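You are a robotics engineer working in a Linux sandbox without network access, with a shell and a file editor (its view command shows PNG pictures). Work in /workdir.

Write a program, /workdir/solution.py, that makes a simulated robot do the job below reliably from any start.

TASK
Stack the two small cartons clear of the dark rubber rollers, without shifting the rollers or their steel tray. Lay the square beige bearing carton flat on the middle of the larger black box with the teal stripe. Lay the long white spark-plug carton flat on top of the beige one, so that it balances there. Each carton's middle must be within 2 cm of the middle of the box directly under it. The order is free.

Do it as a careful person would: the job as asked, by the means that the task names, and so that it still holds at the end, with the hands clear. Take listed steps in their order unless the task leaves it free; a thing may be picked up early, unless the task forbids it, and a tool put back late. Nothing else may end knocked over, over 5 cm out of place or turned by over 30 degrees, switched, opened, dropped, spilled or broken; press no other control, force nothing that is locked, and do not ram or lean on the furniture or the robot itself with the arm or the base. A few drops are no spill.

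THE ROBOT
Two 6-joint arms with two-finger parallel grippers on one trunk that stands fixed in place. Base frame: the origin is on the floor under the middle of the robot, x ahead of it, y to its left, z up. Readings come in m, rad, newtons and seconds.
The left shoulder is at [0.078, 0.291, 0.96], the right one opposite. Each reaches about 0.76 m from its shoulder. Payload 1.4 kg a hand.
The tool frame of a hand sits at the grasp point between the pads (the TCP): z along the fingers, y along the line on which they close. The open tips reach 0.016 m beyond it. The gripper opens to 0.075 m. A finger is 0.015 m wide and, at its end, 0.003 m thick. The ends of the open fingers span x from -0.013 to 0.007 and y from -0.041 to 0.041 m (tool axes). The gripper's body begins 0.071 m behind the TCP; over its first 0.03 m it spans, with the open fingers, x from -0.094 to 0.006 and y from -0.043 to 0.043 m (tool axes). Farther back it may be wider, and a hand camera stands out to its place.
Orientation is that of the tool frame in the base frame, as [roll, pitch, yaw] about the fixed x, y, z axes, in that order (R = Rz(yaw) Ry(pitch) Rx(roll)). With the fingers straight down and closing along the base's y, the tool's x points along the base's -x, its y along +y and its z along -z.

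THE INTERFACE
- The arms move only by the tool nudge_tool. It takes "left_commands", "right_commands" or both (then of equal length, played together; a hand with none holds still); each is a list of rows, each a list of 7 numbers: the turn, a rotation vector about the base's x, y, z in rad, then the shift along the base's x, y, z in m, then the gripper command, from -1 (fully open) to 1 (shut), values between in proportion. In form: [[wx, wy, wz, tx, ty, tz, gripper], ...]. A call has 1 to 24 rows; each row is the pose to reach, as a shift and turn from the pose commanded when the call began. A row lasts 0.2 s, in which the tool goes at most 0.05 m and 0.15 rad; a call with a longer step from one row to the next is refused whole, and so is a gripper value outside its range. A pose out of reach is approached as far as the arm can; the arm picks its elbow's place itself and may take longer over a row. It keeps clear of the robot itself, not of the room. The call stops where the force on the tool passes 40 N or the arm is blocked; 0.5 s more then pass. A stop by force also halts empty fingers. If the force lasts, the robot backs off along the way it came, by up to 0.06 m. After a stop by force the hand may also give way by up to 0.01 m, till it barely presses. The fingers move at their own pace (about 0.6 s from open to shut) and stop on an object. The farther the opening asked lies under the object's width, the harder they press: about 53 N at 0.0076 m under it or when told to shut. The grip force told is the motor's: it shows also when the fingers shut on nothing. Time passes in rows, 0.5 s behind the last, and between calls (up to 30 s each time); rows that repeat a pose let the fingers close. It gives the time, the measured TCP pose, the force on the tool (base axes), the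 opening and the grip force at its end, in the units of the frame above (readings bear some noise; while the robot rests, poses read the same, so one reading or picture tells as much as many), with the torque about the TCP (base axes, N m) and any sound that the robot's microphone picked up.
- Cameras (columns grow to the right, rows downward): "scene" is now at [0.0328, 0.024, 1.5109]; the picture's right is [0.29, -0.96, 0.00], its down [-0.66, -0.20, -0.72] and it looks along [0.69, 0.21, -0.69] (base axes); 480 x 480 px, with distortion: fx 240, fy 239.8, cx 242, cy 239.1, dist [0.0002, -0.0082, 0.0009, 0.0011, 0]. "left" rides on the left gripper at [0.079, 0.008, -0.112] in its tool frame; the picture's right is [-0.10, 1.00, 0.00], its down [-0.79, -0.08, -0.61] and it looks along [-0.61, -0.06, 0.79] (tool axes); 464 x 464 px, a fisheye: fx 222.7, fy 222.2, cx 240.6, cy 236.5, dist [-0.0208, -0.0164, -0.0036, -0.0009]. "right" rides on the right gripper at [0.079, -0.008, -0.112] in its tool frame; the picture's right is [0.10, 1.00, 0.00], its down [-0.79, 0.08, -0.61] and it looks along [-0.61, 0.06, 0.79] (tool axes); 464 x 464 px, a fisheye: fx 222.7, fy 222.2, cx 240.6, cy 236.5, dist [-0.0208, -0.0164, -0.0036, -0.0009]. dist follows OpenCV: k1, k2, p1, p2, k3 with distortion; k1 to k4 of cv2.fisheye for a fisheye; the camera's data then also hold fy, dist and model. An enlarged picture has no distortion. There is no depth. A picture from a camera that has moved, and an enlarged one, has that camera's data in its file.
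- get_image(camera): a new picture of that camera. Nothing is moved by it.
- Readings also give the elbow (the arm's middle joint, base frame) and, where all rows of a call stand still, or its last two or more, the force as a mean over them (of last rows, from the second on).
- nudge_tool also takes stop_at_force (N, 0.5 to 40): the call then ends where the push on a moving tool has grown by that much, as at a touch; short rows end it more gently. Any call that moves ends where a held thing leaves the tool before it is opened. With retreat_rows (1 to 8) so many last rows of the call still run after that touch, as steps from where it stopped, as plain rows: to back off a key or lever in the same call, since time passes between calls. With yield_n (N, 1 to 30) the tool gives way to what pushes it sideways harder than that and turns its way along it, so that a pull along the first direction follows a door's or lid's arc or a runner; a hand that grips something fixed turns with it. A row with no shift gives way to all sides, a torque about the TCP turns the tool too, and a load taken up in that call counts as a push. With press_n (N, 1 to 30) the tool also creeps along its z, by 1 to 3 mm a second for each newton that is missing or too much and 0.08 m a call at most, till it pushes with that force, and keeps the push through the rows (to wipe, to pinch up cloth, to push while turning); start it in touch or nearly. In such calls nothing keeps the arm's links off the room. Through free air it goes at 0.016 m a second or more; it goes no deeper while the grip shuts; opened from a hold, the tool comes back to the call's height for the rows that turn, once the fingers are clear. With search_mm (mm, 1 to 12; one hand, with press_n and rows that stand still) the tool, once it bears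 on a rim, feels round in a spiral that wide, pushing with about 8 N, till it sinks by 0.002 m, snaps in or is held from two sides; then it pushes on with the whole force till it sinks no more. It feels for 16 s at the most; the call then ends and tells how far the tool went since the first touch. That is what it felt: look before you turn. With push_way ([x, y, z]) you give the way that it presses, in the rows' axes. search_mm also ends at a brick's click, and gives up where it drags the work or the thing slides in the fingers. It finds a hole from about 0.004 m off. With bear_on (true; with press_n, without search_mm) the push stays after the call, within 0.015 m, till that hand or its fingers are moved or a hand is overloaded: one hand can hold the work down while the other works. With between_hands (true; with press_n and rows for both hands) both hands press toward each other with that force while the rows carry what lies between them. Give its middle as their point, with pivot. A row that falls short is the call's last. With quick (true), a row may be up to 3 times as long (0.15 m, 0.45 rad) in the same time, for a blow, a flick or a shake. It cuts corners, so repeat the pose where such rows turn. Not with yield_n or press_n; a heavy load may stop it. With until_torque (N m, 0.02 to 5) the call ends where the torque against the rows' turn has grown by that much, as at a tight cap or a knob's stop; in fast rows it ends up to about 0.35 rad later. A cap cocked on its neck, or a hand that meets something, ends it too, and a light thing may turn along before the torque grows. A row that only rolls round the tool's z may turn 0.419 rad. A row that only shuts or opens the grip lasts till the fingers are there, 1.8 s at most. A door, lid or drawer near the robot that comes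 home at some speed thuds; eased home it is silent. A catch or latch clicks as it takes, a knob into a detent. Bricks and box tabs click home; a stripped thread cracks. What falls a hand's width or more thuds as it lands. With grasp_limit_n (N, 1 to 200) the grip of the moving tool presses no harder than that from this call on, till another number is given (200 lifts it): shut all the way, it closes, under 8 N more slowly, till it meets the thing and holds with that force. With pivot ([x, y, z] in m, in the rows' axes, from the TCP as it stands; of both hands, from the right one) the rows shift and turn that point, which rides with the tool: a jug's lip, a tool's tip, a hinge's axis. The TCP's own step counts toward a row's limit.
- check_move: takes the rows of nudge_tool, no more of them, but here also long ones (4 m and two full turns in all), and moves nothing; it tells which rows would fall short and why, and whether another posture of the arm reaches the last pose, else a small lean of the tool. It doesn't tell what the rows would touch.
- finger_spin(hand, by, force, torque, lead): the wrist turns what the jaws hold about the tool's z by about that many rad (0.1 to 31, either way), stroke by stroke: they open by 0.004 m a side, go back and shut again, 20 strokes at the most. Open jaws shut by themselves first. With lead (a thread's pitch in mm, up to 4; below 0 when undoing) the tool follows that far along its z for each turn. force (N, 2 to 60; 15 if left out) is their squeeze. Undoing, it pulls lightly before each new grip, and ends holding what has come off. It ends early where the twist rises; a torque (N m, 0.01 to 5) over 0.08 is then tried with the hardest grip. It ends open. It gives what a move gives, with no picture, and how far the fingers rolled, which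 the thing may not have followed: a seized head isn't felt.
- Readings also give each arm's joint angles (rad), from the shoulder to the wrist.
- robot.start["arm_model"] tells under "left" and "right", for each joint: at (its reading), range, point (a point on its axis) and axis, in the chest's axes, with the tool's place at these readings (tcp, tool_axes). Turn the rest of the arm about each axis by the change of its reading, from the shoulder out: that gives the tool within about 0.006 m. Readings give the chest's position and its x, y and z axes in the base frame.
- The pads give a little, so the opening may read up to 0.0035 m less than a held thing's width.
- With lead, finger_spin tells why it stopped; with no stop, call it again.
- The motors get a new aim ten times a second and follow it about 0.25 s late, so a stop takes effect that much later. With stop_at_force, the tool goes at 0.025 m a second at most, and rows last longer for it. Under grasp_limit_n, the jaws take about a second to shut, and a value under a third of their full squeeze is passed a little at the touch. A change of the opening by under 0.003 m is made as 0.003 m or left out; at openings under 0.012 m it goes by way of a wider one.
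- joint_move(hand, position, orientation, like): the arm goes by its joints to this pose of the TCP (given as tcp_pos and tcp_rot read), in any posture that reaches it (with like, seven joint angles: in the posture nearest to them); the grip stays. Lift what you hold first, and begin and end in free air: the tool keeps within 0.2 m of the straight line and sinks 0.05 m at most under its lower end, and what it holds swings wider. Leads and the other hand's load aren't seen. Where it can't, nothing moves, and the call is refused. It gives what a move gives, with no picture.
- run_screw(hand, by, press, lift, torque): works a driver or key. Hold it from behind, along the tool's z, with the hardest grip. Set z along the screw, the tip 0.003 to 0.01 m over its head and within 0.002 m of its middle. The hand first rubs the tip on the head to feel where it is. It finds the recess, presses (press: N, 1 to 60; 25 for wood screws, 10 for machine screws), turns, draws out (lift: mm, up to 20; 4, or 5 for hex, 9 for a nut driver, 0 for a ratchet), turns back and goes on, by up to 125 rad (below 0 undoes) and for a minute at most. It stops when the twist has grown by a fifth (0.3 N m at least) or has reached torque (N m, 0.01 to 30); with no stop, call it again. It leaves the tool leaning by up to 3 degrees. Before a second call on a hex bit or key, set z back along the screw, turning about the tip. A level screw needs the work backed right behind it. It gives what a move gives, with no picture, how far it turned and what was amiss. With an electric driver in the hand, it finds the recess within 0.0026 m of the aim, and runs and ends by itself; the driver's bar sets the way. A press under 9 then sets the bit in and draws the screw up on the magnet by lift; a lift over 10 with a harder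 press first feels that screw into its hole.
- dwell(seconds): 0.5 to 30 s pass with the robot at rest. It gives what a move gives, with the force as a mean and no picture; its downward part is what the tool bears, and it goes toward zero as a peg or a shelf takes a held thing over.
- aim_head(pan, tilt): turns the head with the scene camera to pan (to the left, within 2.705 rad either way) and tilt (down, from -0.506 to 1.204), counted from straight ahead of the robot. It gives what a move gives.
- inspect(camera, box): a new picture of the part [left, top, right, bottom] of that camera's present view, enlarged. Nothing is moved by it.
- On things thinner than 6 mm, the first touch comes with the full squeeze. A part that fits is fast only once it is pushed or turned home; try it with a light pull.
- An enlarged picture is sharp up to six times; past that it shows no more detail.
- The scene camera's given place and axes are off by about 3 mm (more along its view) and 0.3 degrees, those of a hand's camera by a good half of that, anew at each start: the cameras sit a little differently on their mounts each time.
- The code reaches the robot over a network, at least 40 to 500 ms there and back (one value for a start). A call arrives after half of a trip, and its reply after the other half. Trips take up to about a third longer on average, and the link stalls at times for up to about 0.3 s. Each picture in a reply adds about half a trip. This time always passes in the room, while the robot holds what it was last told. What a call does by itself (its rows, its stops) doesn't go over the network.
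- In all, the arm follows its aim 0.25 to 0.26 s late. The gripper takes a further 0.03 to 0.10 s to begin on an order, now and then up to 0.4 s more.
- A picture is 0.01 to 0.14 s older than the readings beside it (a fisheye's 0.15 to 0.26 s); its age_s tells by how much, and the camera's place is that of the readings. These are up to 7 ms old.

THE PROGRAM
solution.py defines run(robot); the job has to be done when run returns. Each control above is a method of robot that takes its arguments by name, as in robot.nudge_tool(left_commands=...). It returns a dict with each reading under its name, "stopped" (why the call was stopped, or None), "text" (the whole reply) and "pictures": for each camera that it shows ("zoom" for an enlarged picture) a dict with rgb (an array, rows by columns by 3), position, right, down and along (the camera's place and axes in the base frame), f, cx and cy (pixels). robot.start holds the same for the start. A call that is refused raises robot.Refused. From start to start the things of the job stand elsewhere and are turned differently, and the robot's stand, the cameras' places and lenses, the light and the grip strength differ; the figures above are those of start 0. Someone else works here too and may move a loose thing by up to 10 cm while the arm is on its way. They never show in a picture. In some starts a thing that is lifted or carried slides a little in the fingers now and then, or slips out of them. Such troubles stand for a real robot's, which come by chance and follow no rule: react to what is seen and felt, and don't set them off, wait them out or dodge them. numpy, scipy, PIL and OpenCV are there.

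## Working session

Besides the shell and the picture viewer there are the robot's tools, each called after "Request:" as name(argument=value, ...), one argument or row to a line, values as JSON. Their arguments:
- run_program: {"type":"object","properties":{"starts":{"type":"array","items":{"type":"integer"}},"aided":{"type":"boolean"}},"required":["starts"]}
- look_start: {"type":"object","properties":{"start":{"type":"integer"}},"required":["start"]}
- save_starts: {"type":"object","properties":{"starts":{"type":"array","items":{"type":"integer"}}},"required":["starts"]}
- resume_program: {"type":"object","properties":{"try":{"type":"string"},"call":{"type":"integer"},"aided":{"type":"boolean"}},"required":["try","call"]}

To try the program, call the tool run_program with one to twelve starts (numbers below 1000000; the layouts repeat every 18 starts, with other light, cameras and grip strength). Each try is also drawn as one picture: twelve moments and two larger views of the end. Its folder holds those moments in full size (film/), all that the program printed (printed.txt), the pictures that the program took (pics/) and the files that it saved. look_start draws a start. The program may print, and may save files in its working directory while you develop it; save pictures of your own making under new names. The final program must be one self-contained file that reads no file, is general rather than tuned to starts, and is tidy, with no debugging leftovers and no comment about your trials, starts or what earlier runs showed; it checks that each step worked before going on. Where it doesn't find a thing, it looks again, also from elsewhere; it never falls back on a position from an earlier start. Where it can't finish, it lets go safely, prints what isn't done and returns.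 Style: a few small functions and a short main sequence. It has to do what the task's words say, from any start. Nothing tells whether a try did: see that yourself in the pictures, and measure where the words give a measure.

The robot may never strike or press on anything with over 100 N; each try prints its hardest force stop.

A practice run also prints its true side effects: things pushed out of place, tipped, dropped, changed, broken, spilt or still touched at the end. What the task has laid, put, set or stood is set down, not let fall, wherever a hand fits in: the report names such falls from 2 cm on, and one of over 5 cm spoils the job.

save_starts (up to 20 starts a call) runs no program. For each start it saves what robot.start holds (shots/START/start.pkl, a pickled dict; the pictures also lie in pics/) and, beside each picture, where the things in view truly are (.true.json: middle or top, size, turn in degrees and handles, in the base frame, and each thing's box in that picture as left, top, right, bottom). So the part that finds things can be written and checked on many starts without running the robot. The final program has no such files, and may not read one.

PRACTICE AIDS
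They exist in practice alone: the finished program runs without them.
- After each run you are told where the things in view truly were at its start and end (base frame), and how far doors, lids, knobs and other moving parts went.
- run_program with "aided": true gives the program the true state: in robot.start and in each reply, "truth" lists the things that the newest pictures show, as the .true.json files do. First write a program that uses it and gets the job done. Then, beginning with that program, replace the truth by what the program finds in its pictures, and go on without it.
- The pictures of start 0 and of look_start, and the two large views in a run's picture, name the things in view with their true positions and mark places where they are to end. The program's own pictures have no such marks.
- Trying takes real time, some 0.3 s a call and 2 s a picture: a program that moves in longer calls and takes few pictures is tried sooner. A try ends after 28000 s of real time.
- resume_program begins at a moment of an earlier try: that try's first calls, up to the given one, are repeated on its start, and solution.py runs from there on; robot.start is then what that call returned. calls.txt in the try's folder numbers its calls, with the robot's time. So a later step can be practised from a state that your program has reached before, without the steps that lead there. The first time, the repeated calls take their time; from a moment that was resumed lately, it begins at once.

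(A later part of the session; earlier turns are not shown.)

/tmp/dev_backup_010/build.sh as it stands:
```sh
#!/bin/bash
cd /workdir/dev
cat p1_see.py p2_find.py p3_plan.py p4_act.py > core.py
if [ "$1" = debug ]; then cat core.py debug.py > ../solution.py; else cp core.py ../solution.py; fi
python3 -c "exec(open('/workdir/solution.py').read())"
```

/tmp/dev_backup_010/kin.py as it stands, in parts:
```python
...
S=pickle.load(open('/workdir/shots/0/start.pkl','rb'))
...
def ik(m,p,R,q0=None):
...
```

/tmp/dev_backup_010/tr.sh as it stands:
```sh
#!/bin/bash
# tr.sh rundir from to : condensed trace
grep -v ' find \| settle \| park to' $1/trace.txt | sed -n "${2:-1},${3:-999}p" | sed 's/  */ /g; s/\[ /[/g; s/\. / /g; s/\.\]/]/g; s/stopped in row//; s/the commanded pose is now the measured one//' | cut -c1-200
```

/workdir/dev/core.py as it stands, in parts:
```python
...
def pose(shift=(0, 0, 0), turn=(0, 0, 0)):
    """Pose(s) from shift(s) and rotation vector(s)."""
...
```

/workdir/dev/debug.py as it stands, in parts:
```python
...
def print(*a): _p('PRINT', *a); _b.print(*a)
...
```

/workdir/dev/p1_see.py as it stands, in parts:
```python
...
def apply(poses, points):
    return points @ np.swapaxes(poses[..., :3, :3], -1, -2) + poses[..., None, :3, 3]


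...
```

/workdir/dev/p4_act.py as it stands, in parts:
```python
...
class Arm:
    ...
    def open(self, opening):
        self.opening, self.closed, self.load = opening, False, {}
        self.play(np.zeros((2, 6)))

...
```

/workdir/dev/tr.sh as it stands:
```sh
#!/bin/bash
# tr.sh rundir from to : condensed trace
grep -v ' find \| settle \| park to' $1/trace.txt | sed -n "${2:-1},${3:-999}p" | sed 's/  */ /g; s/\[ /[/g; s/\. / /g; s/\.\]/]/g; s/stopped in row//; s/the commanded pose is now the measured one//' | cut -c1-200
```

View /tmp/m.png

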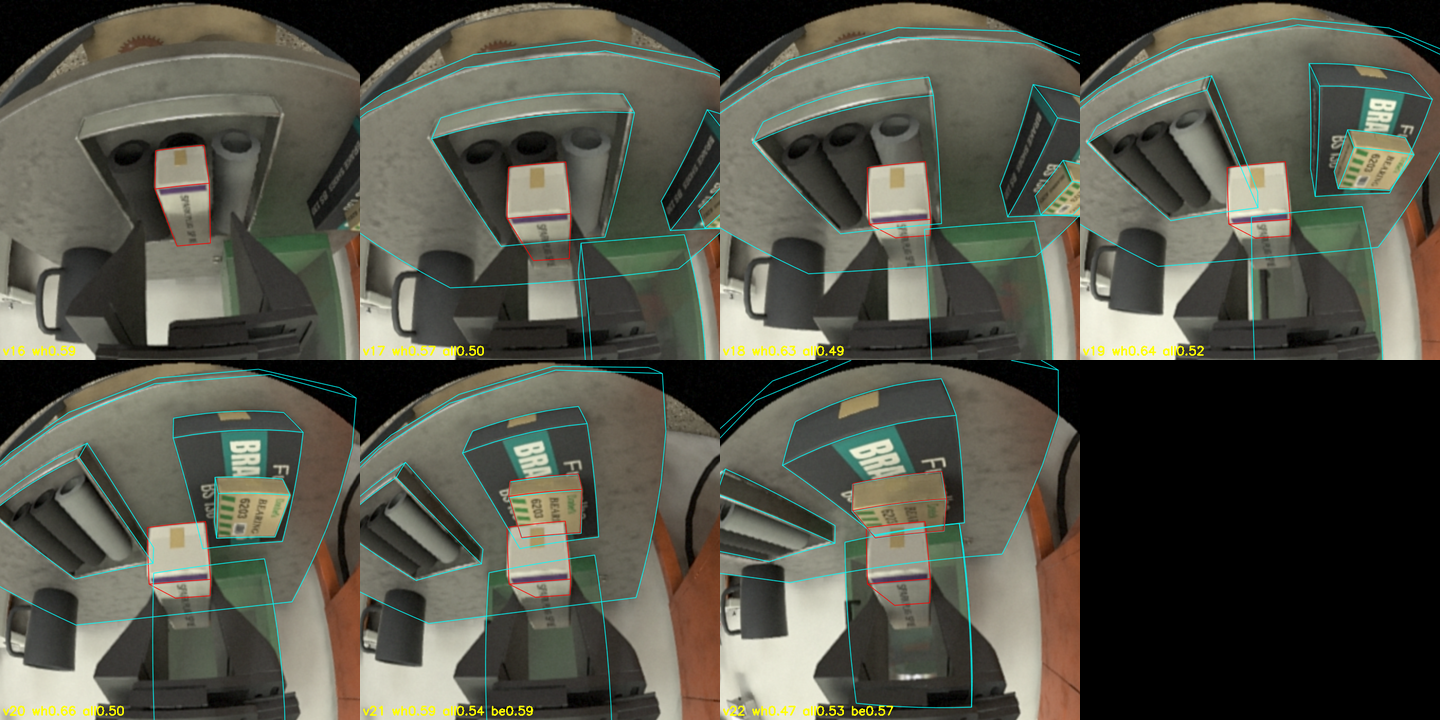

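```bash
cd /workdir/dev; cat > t_slide2.py <<'E'
import pickle,glob,numpy as np,sys
from scipy.spatial.transform import Rotation as R
np.set_printoptions(precision=0,suppress=True,linewidth=200)
for d in sorted(sum([glob.glob(f'/workdir/runs/{p}_*') for p in sys.argv[1:]],[])):
    try: LOG,V=pickle.load(open(d+'/log.pkl','rb'))
    except Exception: continue
    last=None; held=None; out=[]
    for e in LOG:
        if e['kind']!='call': continue
        r=e['reply']
        if 'clock' in r: last=r
        if 'grasp_limit_n' in e['args']:
            side=[k for k in e['args'] if 'commands' in k][0].split('_')[0]; held='beari' if r[side+'_width']>.045 else 'spark'; out.append([held,[]])
        elif e['name']=='nudge_tool' and held and list(e['args'].values())[0][0][6]<.9: held=None
        elif e['name']=='get_image' and held and r.get('truth') and last[side+'_width']>.02:
            t=[t for t in r['truth'] if t['name'][:5]==held]
            if t:
                Q=R.from_euler('xyz',last[side+'_tcp_rot']); tl=np.degrees(np.arccos(-Q.as_matrix()[2,2]))
                rel=Q.inv().apply(np.array(t[0]['centre'])-last[side+'_tcp_pos'])*1000
                out[-1][1].append([*rel,tl,t[0]['tilt']])
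    for h,a in out:
        a=np.array(a)
        if len(a)>1:
            j=np.linalg.norm(np.diff(a[:,:3],axis=0),axis=1); k=np.abs(np.abs(np.diff(a[:,3]))-np.abs(np.diff(a[:,4])))
            if j.max()>3.5 or k.max()>4: print(d.split('/')[-1],h,*[f'{r[:3]-a[0,:3]} tl{r[3]:.0f}/{r[4]:.0f}' for r in a])
E
python3 t_slide2.py 007 008 009 010 012 013 014 | sed 's/  */ /g; s/\[ /[/g; s/\.//g' | cut -c1-260
```

```text
007_start60 spark [0 0 0] tl40/2 [-2 4 -1] tl34/6 [-3 4 -2] tl36/0
009_start10 spark [0 0 0] tl38/1 [2 -3 -2] tl41/3 [3 -4 -2] tl41/3 [3 -5 -1] tl42/3 [3 -6 -1] tl41/2 [4 -8 -1] tl41/2 [3 -8 -1] tl39/1
009_start12 beari [0 0 0] tl48/20 [1 -4 -2] tl52/16 [1 -5 -3] tl56/11 [1 -6 -4] tl62/5 [0 -7 -4] tl68/1 [-1 -7 -4] tl63/4
009_start12 spark [0 0 0] tl32/1 [1 -2 -1] tl35/3 [2 -5 -3] tl35/4 [1 -4 -2] tl35/4 [1 -7 -4] tl35/4 [3 -7 -1] tl37/8
009_start5 beari [0 0 0] tl52/21 [-0 -4 1] tl56/17 [1 -6 1] tl56/17 [2 -8 1] tl60/13 [4 -10 0] tl64/9 [2 -10 -0] tl63/10
009_start5 spark [0 0 0] tl44/0 [3 -4 -2] tl45/1 [4 -5 -2] tl45/1 [5 -4 -2] tl45/1 [5 -9 -2] tl46/1 [6 -11 -2] tl46/1 [10 -11 -1] tl54/6
009_start7 spark [0 0 0] tl42/0 [-0 -4 -2] tl42/0 [-0 -4 -3] tl42/0 [-1 -4 -4] tl42/1 [-2 -4 -4] tl42/1 [-3 -5 -5] tl42/1 [-3 -4 -5] tl43/2
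009_start9 beari [0 0 0] tl56/20 [-2 1 -1] tl59/17 [-2 4 1] tl62/14 [-2 4 1] tl61/16 [-3 6 3] tl63/13 [-2 10 2] tl66/11
010_start15 spark [0 0 0] tl51/1 [-1 -1 -1] tl47/5 [-0 -1 -0] tl49/4 [3 -3 1] tl51/1 [4 -2 -0] tl51/1 [6 -4 -1] tl52/0 [9 -3 -0] tl56/4
010_start17 spark [0 0 0] tl38/0 [5 -3 1] tl40/3 [5 -4 0] tl41/3 [6 -6 -1] tl41/3 [9 -8 1] tl42/4 [7 -8 1] tl36/2
010_start6 spark [0 0 0] tl34/0 [2 3 -1] tl36/2 [3 5 -1] tl35/2 [2 5 -1] tl36/2 [2 6 -2] tl36/2 [2 5 -2] tl37/2
010_start6 spark [0 0 0] tl61/0 [-0 -4 0] tl60/2 [-1 -5 0] tl59/2 [-1 -7 -0] tl60/2 [1 -7 1] tl60/1 [1 -9 1] tl61/1 [1 -9 1] tl61/1 [1 -8 1] tl59/3
010_start600006 beari [0 0 0] tl52/20 [4 -4 -0] tl54/20 [4 -5 -2] tl56/17 [4 -6 -3] tl62/11 [3 -8 -4] tl68/4 [3 -5 -5] tl72/0
012_start1 spark [0 0 0] tl29/45 [1 -2 -1] tl31/48 [1 -2 -1] tl33/56 [1 -2 -1] tl35/63 [1 -3 -1] tl37/67 [0 -1 -1] tl31/65
012_start13 beari [0 0 0] tl46/17 [1 -4 -1] tl49/14 [-0 -3 -2] tl54/9 [-1 -2 -2] tl60/3 [-2 -2 -2] tl61/2
012_start13 spark [0 0 0] tl56/62 [-1 -0 -1] tl49/70 [-2 2 -3] tl42/81 [-2 2 -3] tl38/90 [-1 1 -2] tl39/90
012_start2 beari [0 0 0] tl42/18 [6 -1 4] tl43/24 [8 -1 4] tl47/21 [12 -3 6] tl51/19
012_start2 beari [0 0 0] tl41/1 [3 -1 -1] tl41/1 [3 -2 0] tl42/1 [4 -0 0] tl54/11
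012_start2 spark [0 0 0] tl50/1 [1 -3 -2] tl51/1 [2 -4 -2] tl51/1
012_start2 spark [0 0 0] tl37/2 [2 -3 -1] tl35/1 [3 -3 -1] tl36/1 [3 -4 -1] tl37/2 [5 -4 -1] tl50/14
012_start2002 spark [0 0 0] tl39/1 [1 -2 -3] tl40/1
012_start600006 beari [0 0 0] tl48/20 [-0 -3 -3] tl51/17 [0 -4 -3] tl55/13 [-1 -5 -4] tl63/5 [-0 -7 -4] tl68/1 [-1 -6 -4] tl63/4
012_start600006 spark [0 0 0] tl42/91 [1 -3 -2] tl41/90 [1 -5 -3] tl41/91 [1 -4 -3] tl40/91
013_start12 beari [0 0 0] tl47/22 [0 -3 -1] tl54/15 [0 -4 -3] tl58/10 [0 -5 -3] tl63/5 [1 -6 -3] tl68/1 [-1 -7 -4] tl68/1
013_start15 spark [0 0 0] tl47/2 [1 -2 0] tl51/2 [3 -2 0] tl50/2 [5 -4 -0] tl53/3 [7 -5 -1] tl52/2 [8 -4 -1] tl50/1
013_start3 beari [0 0 0] tl47/22 [1 -0 -1] tl55/16 [2 -0 -1] tl58/12 [2 0 -2] tl62/8 [3 -0 -3] tl66/4 [3 -1 -2] tl70/0 [3 3 -3] tl65/5
013_start3 spark [0 0 0] tl62/1 [3 -1 1] tl63/1 [3 -1 1] tl64/2 [3 -1 2] tl64/2 [4 -2 2] tl64/2 [8 -2 5] tl64/3 [10 -2 5] tl62/2 [9 -3 5] tl65/4 [11 -2 5] tl64/3 [10 -3 6] tl60/1
013_start600006 beari [0 0 0] tl47/23 [1 -4 -2] tl56/13 [1 -5 -4] tl61/8 [1 -6 -4] tl65/3 [0 -7 -5] tl71/3 [-1 -7 -5] tl70/2
013_start600006 spark [0 0 0] tl33/2 [1 -4 -2] tl35/1 [1 -5 -3] tl37/2 [1 -6 -3] tl34/0 [-0 -7 -4] tl34/0 [-1 -7 -5] tl34/1
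013_start8 beari [0 0 0] tl48/22 [1 -3 -1] tl57/14 [0 -3 -1] tl62/9 [0 -2 -0] tl68/4 [1 -2 0] tl74/2 [1 -2 1] tl72/0
013_start9 beari [0 0 0] tl42/29 [-3 -2 -2] tl49/21 [-35 14 -7] tl52/13 [-37 14 -8] tl58/7 [-37 13 -7] tl59/9 [-40 13 -9] tl67/10 [-40 14 -8] tl69/15 [-39 14 -8] tl65/15
013_start9 spark [0 0 0] tl39/2 [3 -1 -2] tl39/0 [5 -1 -1] tl39/1 [5 -2 -1] tl43/2 [6 -1 1] tl51/10
014_start15 spark [0 0 0] tl46/6 [1 -1 0] tl49/3 [3 -3 1] tl49/2 [5 -3 1] tl48/2 [7 -5 -0] tl53/3 [9 -4 0] tl53/3 [10 -4 1] tl53/3
014_start16 spark [0 0 0] tl65/1 [0 -1 -1] tl67/1 [1 -1 -0] tl66/0 [2 -0 -0] tl67/0 [3 3 -1] tl68/2
014_start3003 beari [0 0 0] tl39/22 [-1 -1 3] tl44/17 [1 -2 3] tl50/11 [4 -3 3] tl56/7 [6 -5 2] tl63/3 [6 -3 2] tl61/1
014_start600006 beari [0 0 0] tl49/21 [1 -4 -2] tl56/14 [1 -5 -3] tl61/9 [0 -5 -3] tl66/4 [0 -7 -5] tl71/2 [-1 -7 -4] tl70/1
014_start600006 spark [0 0 0] tl33/2 [1 -2 -2] tl36/1 [1 -3 -3] tl35/1 [1 -6 -4] tl35/1 [0 -7 -4] tl35/1 [2 -7 -5] tl53/19
014_start9 beari [0 0 0] tl46/22 [-3 2 -1] tl52/16 [-3 4 -1] tl54/14 [-6 6 -1] tl61/7 [-6 6 0] tl63/5 [-6 10 1] tl63/6
014_start9 spark [0 0 0] tl48/3 [1 -3 -2] tl50/0 [2 -4 -2] tl50/0 [2 -4 -2] tl51/1 [3 -4 -2] tl51/0 [3 -5 -1] tl51/0 [1 -2 -1] tl52/1
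```

```bash
cd /workdir/dev; cat > rollers.py <<'E'
import pickle,sys,numpy as np
for d in sys.argv[1:]:
    LOG,V=pickle.load(open(d+'/log.pkl','rb')); prev={}
    for e in LOG:
        if e['kind']=='call':
            for t in e['reply'].get('truth') or []:
                if t['name'][:5] in('handl','steel'):
                    k=next((q for q in prev if q[0]==t['name'][:5] and abs(q[1]-t['centre'][1])<.015),(t['name'][:5],t['centre'][1]))
                    now=(*t['centre'],t['yaw'])
                    if k in prev and np.abs(np.subtract(now,prev[k]))[:3].max()>.0012: print(d[-12:],'#',e['n'],k,prev[k],'->',now)
                    if k not in prev or np.abs(np.subtract(now,prev[k]))[:3].max()>.0012: prev[k]=now
E
python3 rollers.py ../runs/014_start16 ../runs/013_start9; ./tr.sh ../runs/014_start16 1 70 | grep -v truth
```

```text
/014_start16 # 67 ('handl', -0.053) (0.62, -0.053, 0.819, 0.0) -> (0.615, -0.055, 0.819, -1.0)
s/013_start9 # 52 ('handl', -0.053) (0.57, -0.053, 0.819, 0.0) -> (0.57, -0.056, 0.819, -3.0)
s/013_start9 # 160 ('handl', -0.09) (0.57, -0.09, 0.819, 0.0) -> (0.568, -0.091, 0.819, -1.0)
s/013_start9 # 160 ('steel', -0.09) (0.57, -0.09, 0.812, 0.0) -> (0.568, -0.09, 0.812, 0.0)
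s/013_start9 # 160 ('handl', -0.127) (0.57, -0.127, 0.819, 0.0) -> (0.568, -0.127, 0.819, 0.0)
 stack False beige 0.00 white 0.37 loose 0.82
WORLD black [625.7 142.3 820 ] tray [623.6 -84.8 812.5] beige [697.6 -66.1 839.8] [179 -20 1] white [589 -84 850] [180 0 0]
STEP ('right', 'white', array([554.4, 58.6, 800 ])) table cost 0.1 open 56 rel [180 0 0] left err [0 0 0] [0 0 0] right err [0 0 0] [0 0 0]
 12s #6 r pick to [330 -170 1000] hd 14 tl 29 x1 off [-4.9 -1.7 -1 ] 0.8 lag -1 w 56.0 F [-1.9 -2.6 -1.8]
 15s #7 r pick to [549.6 -83.7 961.3] hd -0 tl 39 x1 off [2 1.1 5.4] 1.0 lag 4 w 56.0 F [-3.8 -2.8 -1 ]
 v2 locate all 0.55 d [-0.8 0 -7.8] [-2.2 -2.2 -0.5]
 v2 sight white 0.81 d [-0.6 0.1 0.2] [0 1 0.3]
 18s #10 r approach to [559.1 -83.8 934.4] hd -0 tl 35 x1 off [-1.5 1.4 -0.2] 0.6 lag 4 w 56.0 F [-1.5 -0.1 1.1]
 19s #11 r approach to [563.6 -83.8 921.5] hd -0 tl 35 x1 off [1.7 0.7 4.3] 0.6 lag 8 w 56.0 F [-0.8 0.3 2.3]
 20s #12 r approach to [565 -83.8 917.3] hd -0 tl 35 x1 off [-0 0.2 0.1] 0.2 lag 9 w 56.0 F [0.8 0.9 1.6]
 v3 sight white 0.80 d [0.3 -2.3 0.5] [0 0 -0.2]
 23s #15 r approach to [571.9 -83.8 897.8] hd -0 tl 35 x1 off [0.2 -0.2 0.3] 0.2 lag 9 w 56.0 F [0 0.6 1.1]
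 24s #16 r approach to [575.2 -83.8 888.4] hd -0 tl 35 x1 off [-0 0 -0.9] 0.3 lag 8 w 56.0 F [-0.9 0.2 1.1]
 v4 sight white 0.72 d [0.5 0.1 -0 ] [-0.1 -0 -0.3]
 26s #19 r approach to [581.4 -83.8 870.7] hd -0 tl 35 x1 off [-0.4 -0 -0.2] 0.4 lag 7 w 56.0 F [-1.1 -0.4 1 ]
 27s #20 r approach to [584.4 -83.8 862.1] hd -0 tl 35 x1 off [-3.6 -1.7 -6.3] 0.9 lag 1 w 56.0 F [-5.7 -4.1 -0.1]
 shut 0.0276 8.1
 32s #22 r carry to [573.5 -83.7 912.2] hd 0 tl 35 x1 off [-2 -3.8 -17.7] 2.1 lag -14 w 27.6 F [0.5 -0.3 -2.9]
 v5 check_hold white 0.61 d [0.3 -0.2 3.6] [-0.6 -0.4 -0.8]
 v5 locate all 0.49 d [0.1 3 -0.9] [0.1 -0.3 -0.2]
 36s #25 r carry to [562.5 -38.9 883.9] hd 10 tl 35 x1 off [0.4 -1.2 7.1] 0.9 lag -7 w 27.6 F [0 -0.5 -0.1]
 v6 check_hold white 0.65 d [0.2 0.3 0.5] [0.2 -0.8 -0 ]
 v6 locate all 0.42 d [0.5 2.3 -2 ] [0.3 -0.7 -0.1]
 39s #28 r carry to [551.8 6.1 880.3] hd 20 tl 36 x1 off [1.2 0.3 9.1] 1.3 lag 2 w 27.6 F [-0.5 -1.9 0.8]
 v7 check_hold white 0.62 d [-0 0 0.2] [-0 0 0]
 v7 locate all 0.49 d [-2.1 0.5 0.2] [-0 0.5 -0.3]
 43s #31 r carry to [543 52 873.5] hd 30 tl 36 x1 off [1.1 -0.1 0.3] 0.5 lag 2 w 27.6 F [-3.9 -4.6 -1 ]
 v8 check_hold white 0.60 d [0.5 0.1 -0.1] [0.1 0.1 -0.3]
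 v8 locate all 0.49 d [-1 2.1 -0.6] [0.4 -0.4 -0 ]
 46s #34 r lay to [546.2 53.4 851.1] hd 31 tl 35 x1 off [-1.8 -1.2 -2.2] 0.7 lag 0 w 27.6 F [-7.3 -4.8 -1.2]
 46s #35 r lay to [549.8 55.6 839.1] hd 31 tl 35 x1 off [1.2 1.4 3.5] 0.4 lag 4 w 27.6 F [-3.1 -1.8 0.2]
 48s #36 r lay to [550.3 55.9 837.4] hd 31 tl 35 x1 off [-0.5 0.2 -1.3] 0.2 lag 2 w 27.6 F [-9.2 -6.7 -0.1]
 v9 check_hold white 0.59 d [-0.2 -0.2 -0.2] [0 -0.2 0.1]
 v9 locate all 0.50 d [0.9 -0.4 0.6] [0.1 -0.3 -0.1]
 50s #39 r lay to [550 55.9 827.9] hd 31 tl 35 x1 off [0.8 1.6 2.8] 0.3 lag 5 w 27.6 F [-0.6 -0.6 0.3]
 51s #40 r lay to [550.4 56.2 826.6] hd 31 tl 35 x1 off [-1 -0.6 -3.1] 0.1 lag 2 w 27.6 F [0.6 0.4 0.8]
 STOPPED  2 (right hand): the force on the tool changed by as much as was asked; the commanded pose now lies on the row's line, as far along as the tool got
 sink [-1.3 -0.9 -0.9] F [0.6 0.4 0.8] [-5.1 -3.7 0.4]
 55s #43 r lay to [534 45.7 872.9] hd 31 tl 34 x1 off [3.6 2 -6.2] 0.2 lag -6 w 55.7 F [4.7 4 -1 ]
 stack False beige 0.00 white 0.37 loose 0.71
WORLD black [625.6 142.1 820 ] tray [623.5 -83.9 812.5] beige [698.3 -66.1 839.3] [-91 -1 -21] white [552.3 57.1 814 ] [-149 0 0]
STEP ('right', 'beige', array([625.6, 142.1, 840 ])) black cost 1.6 open 75 rel [90 0 0] left err [0 0 0] [0 0 0] right err [3.8 -5.7 10.3] [1.4 3.4 1.3]
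 69s #50 r pick to [330 -170 1000] hd 14 tl 29 x1 off [-3.5 -1.9 1.3] 0.5 lag 1 w 74.7 F [-0.6 -2.1 0.3]
 72s #51 r pick to [631.6 -73 960 ] hd -1 tl 48 x1 off [0.6 2.1 5.4] 0.6 lag 7 w 74.7 F [0.3 0.1 1.1]
 v12 locate all 0.51 d [-1.2 -8.1 -1.2] [0.2 1.1 1.1]
 v12 sight beige 0.67 d [0.1 -0.1 0.7] [0 -0.7 -0.4]
 76s #54 r approach to [660.2 -64.7 930.7] hd -1 tl 49 x1 off [0.9 -0.2 -0.4] 0.4 lag 6 w 74.7 F [-8.6 -3.7 -0.8]
 77s #55 r approach to [665.9 -65 914.1] hd -1 tl 49 x1 off [-2 -0.7 -0.7] 0.8 lag 6 w 74.7 F [-5.6 -1.9 0.2]
 78s #56 r approach to [668.8 -65.1 906 ] hd -1 tl 49 x1 off [1.1 -0.7 1.2] 0.4 lag 7 w 74.7 F [-2.8 -1.1 1 ]
 v13 sight beige 0.71 d [0.4 0.1 0.5] [0.1 0 -0.2]
 80s #59 r approach to [675.3 -65.4 887.2] hd -1 tl 49 x1 off [-1.4 0.4 -3.4] 0.5 lag 3 w 74.7 F [3.1 2.9 0.6]
 81s #60 r approach to [679.3 -65.6 876 ] hd -1 tl 49 x1 off [0.9 1.2 4.3] 0.6 lag 8 w 74.7 F [-5.6 -2.6 0.4]
 82s #61 r approach to [679.3 -65.6 876 ] hd -1 tl 49 x1 off [1.4 0.5 -1.4] 0.2 lag 6 w 74.7 F [-8.1 -4.4 -0.9]
 v14 sight beige 0.68 d [-1.2 -0.3 0.4] [-0 -0 -0.4]
 84s #64 r approach to [685.4 -65.8 858.6] hd -1 tl 49 x1 off [1.3 0.7 5.3] 0.6 lag 11 w 74.7 F [0.2 -0.1 1.6]
 86s #65 r approach to [687.2 -65.9 853.4] hd -1 tl 49 x1 off [-2 -0.5 -9.1] 1.0 lag 2 w 74.7 F [1.9 1.2 -0.4]
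 shut 0.0549 14.4
```

```bash
cd /workdir/dev; cat > t_fric.py <<'E'
import pickle,sys
from core import *
from kin import S,fk,ik
np.set_printoptions(precision=2,suppress=True,linewidth=200,sign=' ',floatmode='fixed')
d,side,a,b=sys.argv[1],sys.argv[2],int(sys.argv[3]),int(sys.argv[4])
LOG,V=pickle.load(open(d+'/log.pkl','rb')); m=S['arm_model'][side]; C=None; last=None; idx=[0,1,3,4]; pc=None
rd=lambda r:pose(r[side+'_tcp_pos'],Rotation.from_euler('xyz',r[side+'_tcp_rot']).as_rotvec())
for e in LOG:
    if e['kind']=='call' and side+'_tcp_pos' in e['reply']:
        r=e['reply']
        if e['name']=='aim_head' or C is None: C=rd(r)
        if side+'_commands' in e['args']:
            row=np.array(e['args'][side+'_commands'][-1]); p=C[:3,3]+row[3:6]; C=pose(turn=row[:3])@C; C[:3,3]=p
            if r['stopped']: C=rd(r)
            if a-1<=e['n']<=b and abs(row[:6]).any():
                q=np.array(r[side+'_joint angles']); R=rd(r)
                q0,_=ik(m,R[:3,3],R[:3,:3],q); qc,_=ik(m,C[:3,3],C[:3,:3],q)
                if pc is not None: print(e['n'],'row',(row[3:6]*1000).round(1),'dcmd',np.degrees(qc-pc)[idx],'dq',np.degrees(q0-pq)[idx],'q-cmd',np.degrees(q0-qc)[idx],f'lagz {(R-C)[2,3]*1000:.0f}')
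                pc,pq=qc,q0
E
python3 t_fric.py ../runs/014_start16 right 51 65; echo; python3 t_fric.py ../runs/014_start16 right 7 20; echo;  python3 t_fric.py ../runs/014_start15 right 83 92
```

```text
51 row [302.90  99.80 -42.80] dcmd [ -1.94  60.21 -58.11 -19.89] dq [ -1.77  59.73 -57.80 -20.25] q-cmd [ 0.03 -0.98  0.27  0.54] lagz 7
54 row [ 27.80  -1.20 -32.70] dcmd [ -1.38   9.62 -10.54   1.62] dq [-1.38  9.46 -9.88  0.98] q-cmd [ 0.03 -1.15  0.92 -0.09] lagz 6
55 row [  5.00  -0.10 -16.10] dcmd [-0.33  1.71  0.34 -1.99] dq [-0.16  1.87 -0.13 -0.97] q-cmd [ 0.20 -0.99  0.45  0.93] lagz 6
56 row [ 4.70  0.40 -7.50] dcmd [-0.31  0.80  0.55 -2.07] dq [-0.54  0.98 -0.11 -1.61] q-cmd [-0.03 -0.80 -0.21  1.39] lagz 7
59 row [  5.80   0.60 -19.30] dcmd [-0.09  2.52 -0.36 -2.22] dq [-0.05  2.55  0.07 -2.22] q-cmd [ 0.01 -0.77  0.22  1.39] lagz 3
60 row [ 5.30 -0.60 -8.00] dcmd [-0.22  1.52 -0.82 -1.22] dq [-0.18  1.11 -0.64 -1.54] q-cmd [ 0.05 -1.18  0.40  1.06] lagz 8
61 row [-0.80 -1.10 -4.30] dcmd [-0.05  0.38 -0.10  0.29] dq [-0.07  0.93 -0.80  0.38] q-cmd [ 0.03 -0.63 -0.31  1.15] lagz 6
64 row [  3.50  -1.00 -15.60] dcmd [-0.23  1.74  0.15 -1.88] dq [-0.23  1.31  0.14 -2.03] q-cmd [ 0.02 -1.05 -0.32  0.99] lagz 11
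65 row [  0.60  -0.70 -10.40] dcmd [-0.08  1.29 -0.49 -0.23] dq [ 0.00  1.89 -0.10 -0.38] q-cmd [ 0.10 -0.45  0.08  0.85] lagz 2

7 row [224.50  88.00 -37.70] dcmd [ -0.10  47.58 -46.55  -9.15] dq [ -0.15  46.85 -45.75 -10.36] q-cmd [-0.09 -1.33  1.33 -0.58] lagz 4
10 row [  3.60  -1.30 -25.40] dcmd [-1.24  2.38  0.88 -1.70] dq [-0.80  2.42  0.85 -1.42] q-cmd [ 0.35 -1.28  1.31 -0.31] lagz 4
11 row [  6.00  -1.50 -12.70] dcmd [-0.67  1.21  0.90 -2.42] dq [-0.68  1.24  0.06 -1.95] q-cmd [ 0.34 -1.26  0.46  0.16] lagz 8
12 row [-0.20 -0.70 -8.50] dcmd [-0.08  0.40  1.10 -1.18] dq [-0.03  0.50  0.89 -0.96] q-cmd [ 0.39 -1.16  0.26  0.38] lagz 9
15 row [  7.10  -2.60 -19.00] dcmd [-0.64  1.78  1.41 -3.51] dq [-0.66  1.92  1.07 -3.11] q-cmd [ 0.36 -1.02 -0.09  0.78] lagz 9
16 row [ 3.00  0.10 -9.60] dcmd [-0.16  1.02  0.49 -1.63] dq [-0.13  1.28  0.14 -1.26] q-cmd [ 0.39 -0.76 -0.44  1.16] lagz 8
19 row [  6.70   0.20 -16.90] dcmd [-0.33  2.15  0.25 -2.74] dq [-0.36  1.61  1.46 -3.81] q-cmd [ 0.36 -1.30  0.77  0.08] lagz 7
20 row [ 3.40  0.10 -8.30] dcmd [-0.12  1.63 -1.14 -0.11] dq [-0.26  1.64 -0.04 -0.43] q-cmd [ 0.22 -1.29  1.86 -0.24] lagz 1

83 row [-5.20 -1.90 15.00] dcmd [ 0.28 -1.90 -0.34  2.34] dq [ 0.26 -0.17 -0.09  2.11] q-cmd [-0.23  1.09  0.69  1.12] lagz -18
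86 row [  4.20  44.00   8.60] dcmd [ 2.32  4.55 -7.07 -1.60] dq [ 2.42  2.89 -7.05 -1.43] q-cmd [-0.13 -0.58  0.70  1.30] lagz -3
89 row [  4.20  43.50   5.50] dcmd [  1.44  10.26 -19.87  10.21] dq [  1.30   9.74 -18.61   8.66] q-cmd [-0.28 -1.10  1.96 -0.25] lagz -2
92 row [ -0.90   1.10 -19.10] dcmd [  0.27  -3.02  12.20 -12.64] dq [ 0.43  0.22  9.32 -9.52] q-cmd [-0.12  2.14 -0.93  2.87] lagz -25
```

```bash
cd /workdir/dev && cat build.sh && wc -l p*.py && cat p4_act.py
```

```text
#!/bin/bash
# build.sh [debug [whitedrops beigedrops salt upto]]
cd /workdir/dev
cat p1_see.py p2_find.py p3_plan.py p4_act.py > core.py
if [ "$1" = debug ]; then (cat core.py; echo "_DROPS, _SALT, _DROP_UPTO = dict(white=${2:-0}, beige=${3:-0}), ${4:-0}, ${5:-0.75}"; cat debug.py) > ../solution.py; else cp core.py ../solution.py; fi
python3 -c "exec(open('/workdir/solution.py').read())"
  300 p1_see.py
  110 p2_find.py
  176 p3_plan.py
  330 p4_act.py
  916 total


# ---------------------------------------------------------------- acting

PARK = {"left": tool((0.20, 0.27, 1.0), 0, 0), "right": tool((0.22, -0.33, 1.0), 0, 0)}
READY = {"left": tool((0.33, 0.13, 1.0), -0.25, 0.5), "right": tool((0.33, -0.17, 1.0), 0.25, 0.5)}
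SAFE_HEIGHT = TABLE_TOP + 0.16
CARRY_GAP = 0.015
GRIP_FORCE, TOUCH_FORCE = 12, 4
SAG, PRESSING = 0.02, 0.024  # a free hand may stay this far under its command; this far over it, it presses
BRISK = 0.03  # the pace in free air, for each row
WIDE, NARROW = (0.01, 0.015, 0.02), (0.004,)  # how far a hand may be off: at first, and once measured
SIGHTED = {"all": 0.38, "one": 0.42, "held": 0.4}  # least matches in a hand's view
ATTEMPTS = 12


class Arm:
    """One arm. Its true tool pose is the read one times an error, which the hand camera keeps measuring."""

    def __init__(self, robot, side):
        self.robot, self.side, self.reply = robot, side, robot.start
        self.error, self.opening, self.closed, self.load = np.eye(4), WIDEST, False, {}
        self.command = self.reading()[2, 3]  # the height that the hand has been told

    def reading(self):
        turn = Rotation.from_euler("xyz", self.reply[f"{self.side}_tcp_rot"]).as_rotvec()
        return pose(self.reply[f"{self.side}_tcp_pos"], turn)

    def place(self):
        return self.reading() @ self.error

    def lag(self):
        return self.reading()[2, 3] - self.command

    def width(self):
        return self.reply[f"{self.side}_width"]

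    def holds(self, name):
        return self.closed and SIZE[name][1] - 0.005 < self.width() < norm(SIZE[name][1:]) + 0.003

    def play(self, steps, **options):
        """Run rows of turns and shifts; gives why they were stopped, if they were."""
        grip = 1.0 if self.closed else 1 - 2 * float(self.opening) / WIDEST
        rows = [[*map(float, step), grip] for step in steps]
        self.reply = self.robot.nudge_tool(**{f"{self.side}_commands": rows}, **options)
        self.command = self.reading()[2, 3] if self.reply["stopped"] else self.command + rows[-1][5]
        return self.reply["stopped"]

    def move(self, goal, pace=0.012):
        """Go straight to a pose, starting and stopping gently."""
        shift, turn = difference(self.reading(), goal @ inv(self.error))
        count = min(int(max(norm(shift) / pace, norm(turn) / 0.09)) + 1, 23)
        shares = np.sin(np.linspace(0, np.pi / 2, count + 1)[1:]) ** 2
        if self.play(np.outer([*shares, 1], np.r_[turn, shift])):
            raise Trouble(f"the {self.side} arm was {self.reply['stopped']}")

    def reach_out(self, goal):
        """Bring the parked hand to a pose over the table, or short of it: a nearly straight arm would swing."""
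        short = max(0.035 - posture(self, goal[None])[0][0], 0)
        self.move(READY[self.side], BRISK)
        self.move(pose(short * unit((SHOULDER[self.side] - goal[:3, 3]) * (1, 1, 0))) @ goal, BRISK)

    def glide(self, goal):
        """Go to a pose or somewhat over it, however the joints sag."""
        self.move(pose((0, 0, self.lag() + SAG)) @ goal)

    def descend(self, goal):
        """Come down to a pose by ever shorter steps, as the joints stick and slip."""
        for _ in range(10):
            offset = (self.place() - goal)[:3, 3]
            if offset[2] < 0.002 and abs(offset @ goal[:3, 1]) < 0.002:
                return
            if self.lag() > PRESSING:
                raise Trouble(f"the {self.side} hand has met something")
            self.move(raised(goal, max(offset[2] / 2 - 0.004, 0)))

    def sink(self, depth):
        """Go down slowly, by that much at most, until the load bears on something."""
        self.play(np.outer(np.linspace(0, depth, 13)[1:], (0, 0, 0, 0, 0, -1)), stop_at_force=TOUCH_FORCE)

    def open(self, opening):
        self.opening, self.closed, self.load = opening, False, {}
        self.play(np.zeros((2, 6)))

    def shut(self):
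        self.closed = True
        self.play(np.zeros((4, 6)), grasp_limit_n=GRIP_FORCE)

    def look(self):
        """The hand camera's view, in the tool's frame, once the arm has come to rest."""
        for _ in range(5):
            before = self.reading()
            self.play(np.zeros((1, 6)))
            if norm((self.reading() - before)[:3, 3]) < 0.0006:
                break
        return View(self.robot.get_image(camera=self.side)["pictures"][self.side], inv(self.reading()))

    def compare(self, view, world, names, frame, spread):
        """The move, in the tool frame, that takes the named things to where a view shows them; and its match."""
        seen = {name: inv(self.place()) @ place for name, place in world.items()}
        fingers = [(pose((-0.04, y * (self.width() / 2 + 0.0125), -0.03)), (0.095, 0.025, 0.09)) for y in (-1, 1)]
        return fit([view], seen, frame, spread, fingers + boxes_of(self.load), names)

    def locate(self, view, world, names, reaches):
        """Correct the hand's error by where it sees the named things together; tells whether they were there."""
        for reach in reaches:
            move, match = self.compare(view, world, names, np.eye(4), reach * np.array([1, 1, 1, 6, 6, 6]))
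            if match > SIGHTED["all"]:
                self.error = self.error @ inv(move)
                return True
        return False

    def sight(self, view, world, name, reach):
        """The pose in which a view shows one thing; None if it is not near its place."""
        frame = inv(self.place()) @ pose(world[name][:3, 3])
        move, match = self.compare(view, world, [name], frame, reach * np.array([1, 1, 1, 2, 2, 10]))
        return self.place() @ move @ inv(self.place()) @ world[name] if match > SIGHTED["one"] else None

    def home_on(self, view, world, name):
        """Correct the hand's error by one thing, if it is there. That gives a shift, but too little to tell a turn."""
        seen = self.sight(view, world, name, 0.003)
        if seen is not None:
            self.error = inv(self.reading()) @ pose((world[name] - seen)[:3, 3]) @ self.place()
        return seen is not None

    def park(self):
        """Take the hand out of the head's view. What it still holds is first lowered on to whatever is below."""
        if any(map(self.holds, self.load)):
            self.sink(0.12)
        if self.closed:
            self.open(self.opening)
        if self.place()[0, 3] > READY[self.side][0, 3]:
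            self.move(raised(self.place(), max(SAFE_HEIGHT - self.place()[2, 3], 0.0)), 0.02)
            self.move(READY[self.side], BRISK)
        if norm(difference(self.reading(), PARK[self.side])[0]) > 0.03:
            self.move(PARK[self.side] @ self.error, BRISK)
        self.command = self.reading()[2, 3]


def head_survey(robot, pan, tilt):
    """What the head camera finds on the table, and its view."""
    robot.aim_head(pan=pan, tilt=tilt)
    view = View(robot.get_image(camera="scene")["pictures"]["scene"])
    press, match = find(view, "press", (0.8, 0), (0.3, 0.42))
    if match < FOUND["press"]:
        return {}, view
    view = View(robot.inspect(camera="scene", box=pixel_box(view, work_middle(press), 0.34))["pictures"]["zoom"])
    press = find(view, "press", press[:2, 3], (0.06, 0.06))[0]
    world = {"press": press, "table": pose(press[:3, 3] + TABLE)}
    read_table(view, world)
    return world, view


def hand_views(arms, world, spot):
    """Views of a spot from each hand, in the base frame."""
    views, middle = [], work_middle(world["press"])
    x, y = middle[:2] + (spot - middle)[:2].clip((-0.1, -0.15), (0.02, 0.15))
    for arm, side in zip(arms, (1, -1)):
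        arm.reach_out(tool((x - 0.07, y + 0.04 * side, SAFE_HEIGHT), -0.25 * side, 28 * DEG))
        view = arm.look()
        if arm.locate(view, world, [name for name in world if name not in CARTONS], WIDE):
            views.append(View(view.camera, arm.place() @ inv(arm.reading())))
        arm.park()
    return views


def examine(arms, head, world, name):
    """The pose of a carton that may lie anyhow, from the head's view and the hands' together."""
    middle, boxes = work_middle(world["press"]), boxes_of(world, [name])
    hint = world[name] if name in world else find(head, name, middle, boxes=boxes)[0]
    views = [head, *hand_views(arms, world, hint[:3, 3])]
    for first in range(len(views)):
        if first:
            hint = find(views[first], name, middle, boxes=boxes)[0]
        place, match = find_tumbled(views[first:] + views[:first], name, hint[:3, 3], boxes)
        if match > FOUND["tumbled"] and len(views) > 1:
            return settle(views, world, name, place, match, boxes)
    raise Trouble(f"the {name} carton is not to be seen")


def survey(robot, arms, disturbed):
    """Where everything is. The hands help to look for what the head does not find and what may have tumbled."""
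    world, head = {}, None
    for pan, tilt in ((0, 0.88), (0.2, 0.8), (-0.2, 0.95)):
        if len(world) < len(SIZE):
            world, head = max((world, head), head_survey(robot, pan, tilt), key=lambda found: len(found[0]))
    if world and not {"tray", "black"} <= set(world):
        for view in hand_views(arms, world, work_middle(world["press"])):
            read_table(view, world)
    if not {"tray", "black"} <= set(world):
        raise Trouble("the tray or the black box is not to be seen")
    for name in CARTONS:
        if name not in world or disturbed and not rests_on(world, name):
            world[name] = examine(arms, head, world, name)
    return world


def approach(arm, world, name, grasp):
    """Come down to a grasp, steering by the hand camera until the fingers stand just over the carton."""
    for height in (0.055, 0.025, 0.025, 0.025):
        arm.descend(raised(grasp.place, height))
        if not arm.home_on(arm.look(), world, name):
            raise Trouble(f"the {name} carton is not where it was")
        if (abs((inv(raised(grasp.place, 0.025)) @ arm.place())[:3, 3]) < (0.007, 0.002, 0.007)).all():
            break
    arm.descend(grasp.place)


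def pick(plan, world):
    """Take a carton out of the world into the hand."""
    arm, name = plan.arm, plan.name
    above = raised(plan.grasp.place, 0.1)
    above[2, 3], arm.opening = max(above[2, 3], SAFE_HEIGHT), plan.grasp.opening
    arm.reach_out(above)
    view = arm.look()
    world[name] = arm.sight(view, world, name, 0.005) if arm.locate(view, world, list(world), WIDE) else None
    if world[name] is None:
        raise Trouble(f"the {name} carton is not where it was")
    plans = (best_transfer([arm], world, name, plan.base, plan.spot, choices, 0.5) for choices in (PLAIN, CRAMPED))
    plan = next(filter(None, plans), None)
    if plan is None:
        raise Trouble(f"the {arm.side} arm has no room for the {name} carton")
    arm.opening = plan.grasp.opening
    approach(arm, world, name, plan.grasp)
    arm.shut()
    if not arm.holds(name):
        raise Trouble(f"the fingers missed the {name} carton")
    lay_at, arm.load = inv(arm.place()) @ world.pop(name), {name: plan.grasp.held}
    if arm.width() > SIZE[name][1] + 0.004:  # held by its edges, as it lay
        arm.load[name] = min(lay_at @ alike(name), key=lambda held: norm(held - plan.grasp.held))


def check_hold(arm, view, name):
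    """Make sure that the carton is still in the hand, and measure how it has slid there."""
    if not arm.holds(name):
        raise Trouble(f"the {name} carton is no longer in the hand")
    roll = 0.03 + 12 * max(arm.width() - SIZE[name][1], 0)
    move, match = fit([view], arm.load, arm.load[name], (0.006, 0.0015, 0.006, roll, 0.15, 0.03))
    if match > SIGHTED["held"]:
        arm.load[name] = move @ arm.load[name]


def watch(arm, world, name, base=None):
    """Take a look on the way: at the carton in the hand, at the table and, if one is named, at the base."""
    view = arm.look()
    check_hold(arm, view, name)
    arm.locate(view, world, list(world), NARROW)
    if base in BASE.values() and not arm.home_on(view, world, base):
        raise Trouble(f"the {base} box is not where it was")


def least_lift(arm, world, name, path):
    """How far a path has to be raised for the hand and its load to pass clear of everything."""
    obstacles, options = solids(world), []
    for height in np.arange(0.016, 0.12, 0.005):
        tools = raised(path, height)
        load = apply(tools @ arm.load[name], skin(name))
        gap = min(np.min(room(arm, tools, arm.width(), obstacles)), distance(load, obstacles).min())
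        options.append((min(gap, CARRY_GAP), -height))
    return -max(options)[1]


def carry(arm, world, name, landing):
    """Bring the carton over its landing in short stages, each as low as is safe."""
    stages, height = between(arm.place(), landing, 0.055), 0
    for here, there in zip(stages, stages[1:]):
        before, height = height, least_lift(arm, world, name, between(here, there, 0.01))
        if height > before:
            arm.glide(raised(here, height))
        watch(arm, world, name)
        arm.glide(raised(there, height))


def lay(arm, world, name, base, spot):
    """Set the held carton down on a spot of a box or of the table, and take the hand away."""
    def landing_for(care, near=None):
        cost, landing = best_landing(arm, world, name, arm.load[name], spot, care, near)
        if np.isinf(cost):
            raise Trouble(f"the {arm.side} arm has no room to lay the {name} carton")
        return landing

    landing = landing_for(0.5)
    carry(arm, world, name, landing)
    for height in (0.016, 0.005):
        watch(arm, world, name, base)
        landing = landing_for(0, landing)
        arm.descend(pose((0, 0, height)) @ landing)
    arm.sink(0.02)
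    arm.open(OPENING[name])
    arm.move(raised(arm.place(), 0.05))


def spare_spot(arm, world, name, base):
    """Where the held carton can be put down on the table, well away from a base that may have moved."""
    for spot in free_spots(world, name):
        clear = base == "table" or norm(spot - world[base][:3, 3]) > 0.22
        if clear and np.isfinite(best_landing(arm, world, name, arm.load[name], spot, 0.8)[0]):
            return spot
    raise Trouble(f"there is no place to put the {name} carton down")


def transfer(plan, world):
    """Carry out a Plan. If the carton cannot be laid as planned, it is put on the table."""
    pick(plan, world)
    try:
        lay(plan.arm, world, plan.name, plan.base, plan.spot)
    except Trouble:
        if plan.arm.holds(plan.name):
            lay(plan.arm, world, plan.name, "table", spare_spot(plan.arm, world, plan.name, plan.base))
        raise


def run(robot):
    arms, undone, disturbed = [Arm(robot, "left"), Arm(robot, "right")], CARTONS, False
    for attempt in range(ATTEMPTS + 1):
        try:
            for arm in arms:
                arm.park()
            world = survey(robot, arms, disturbed)
            undone = [name for name in CARTONS if not rests_on(world, name)]
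            if not undone or attempt == ATTEMPTS:
                break
            transfer(next_step(arms, world), world)
        except (Trouble, robot.Refused) as trouble:
            disturbed = True
            print(f"Looking again: {trouble}.")
    for name in undone:
        print(f"Not done: the {name} carton does not lie on the middle of the {BASE[name]} box.")
    if not undone:
        print("Both cartons are stacked on the black box.")
```

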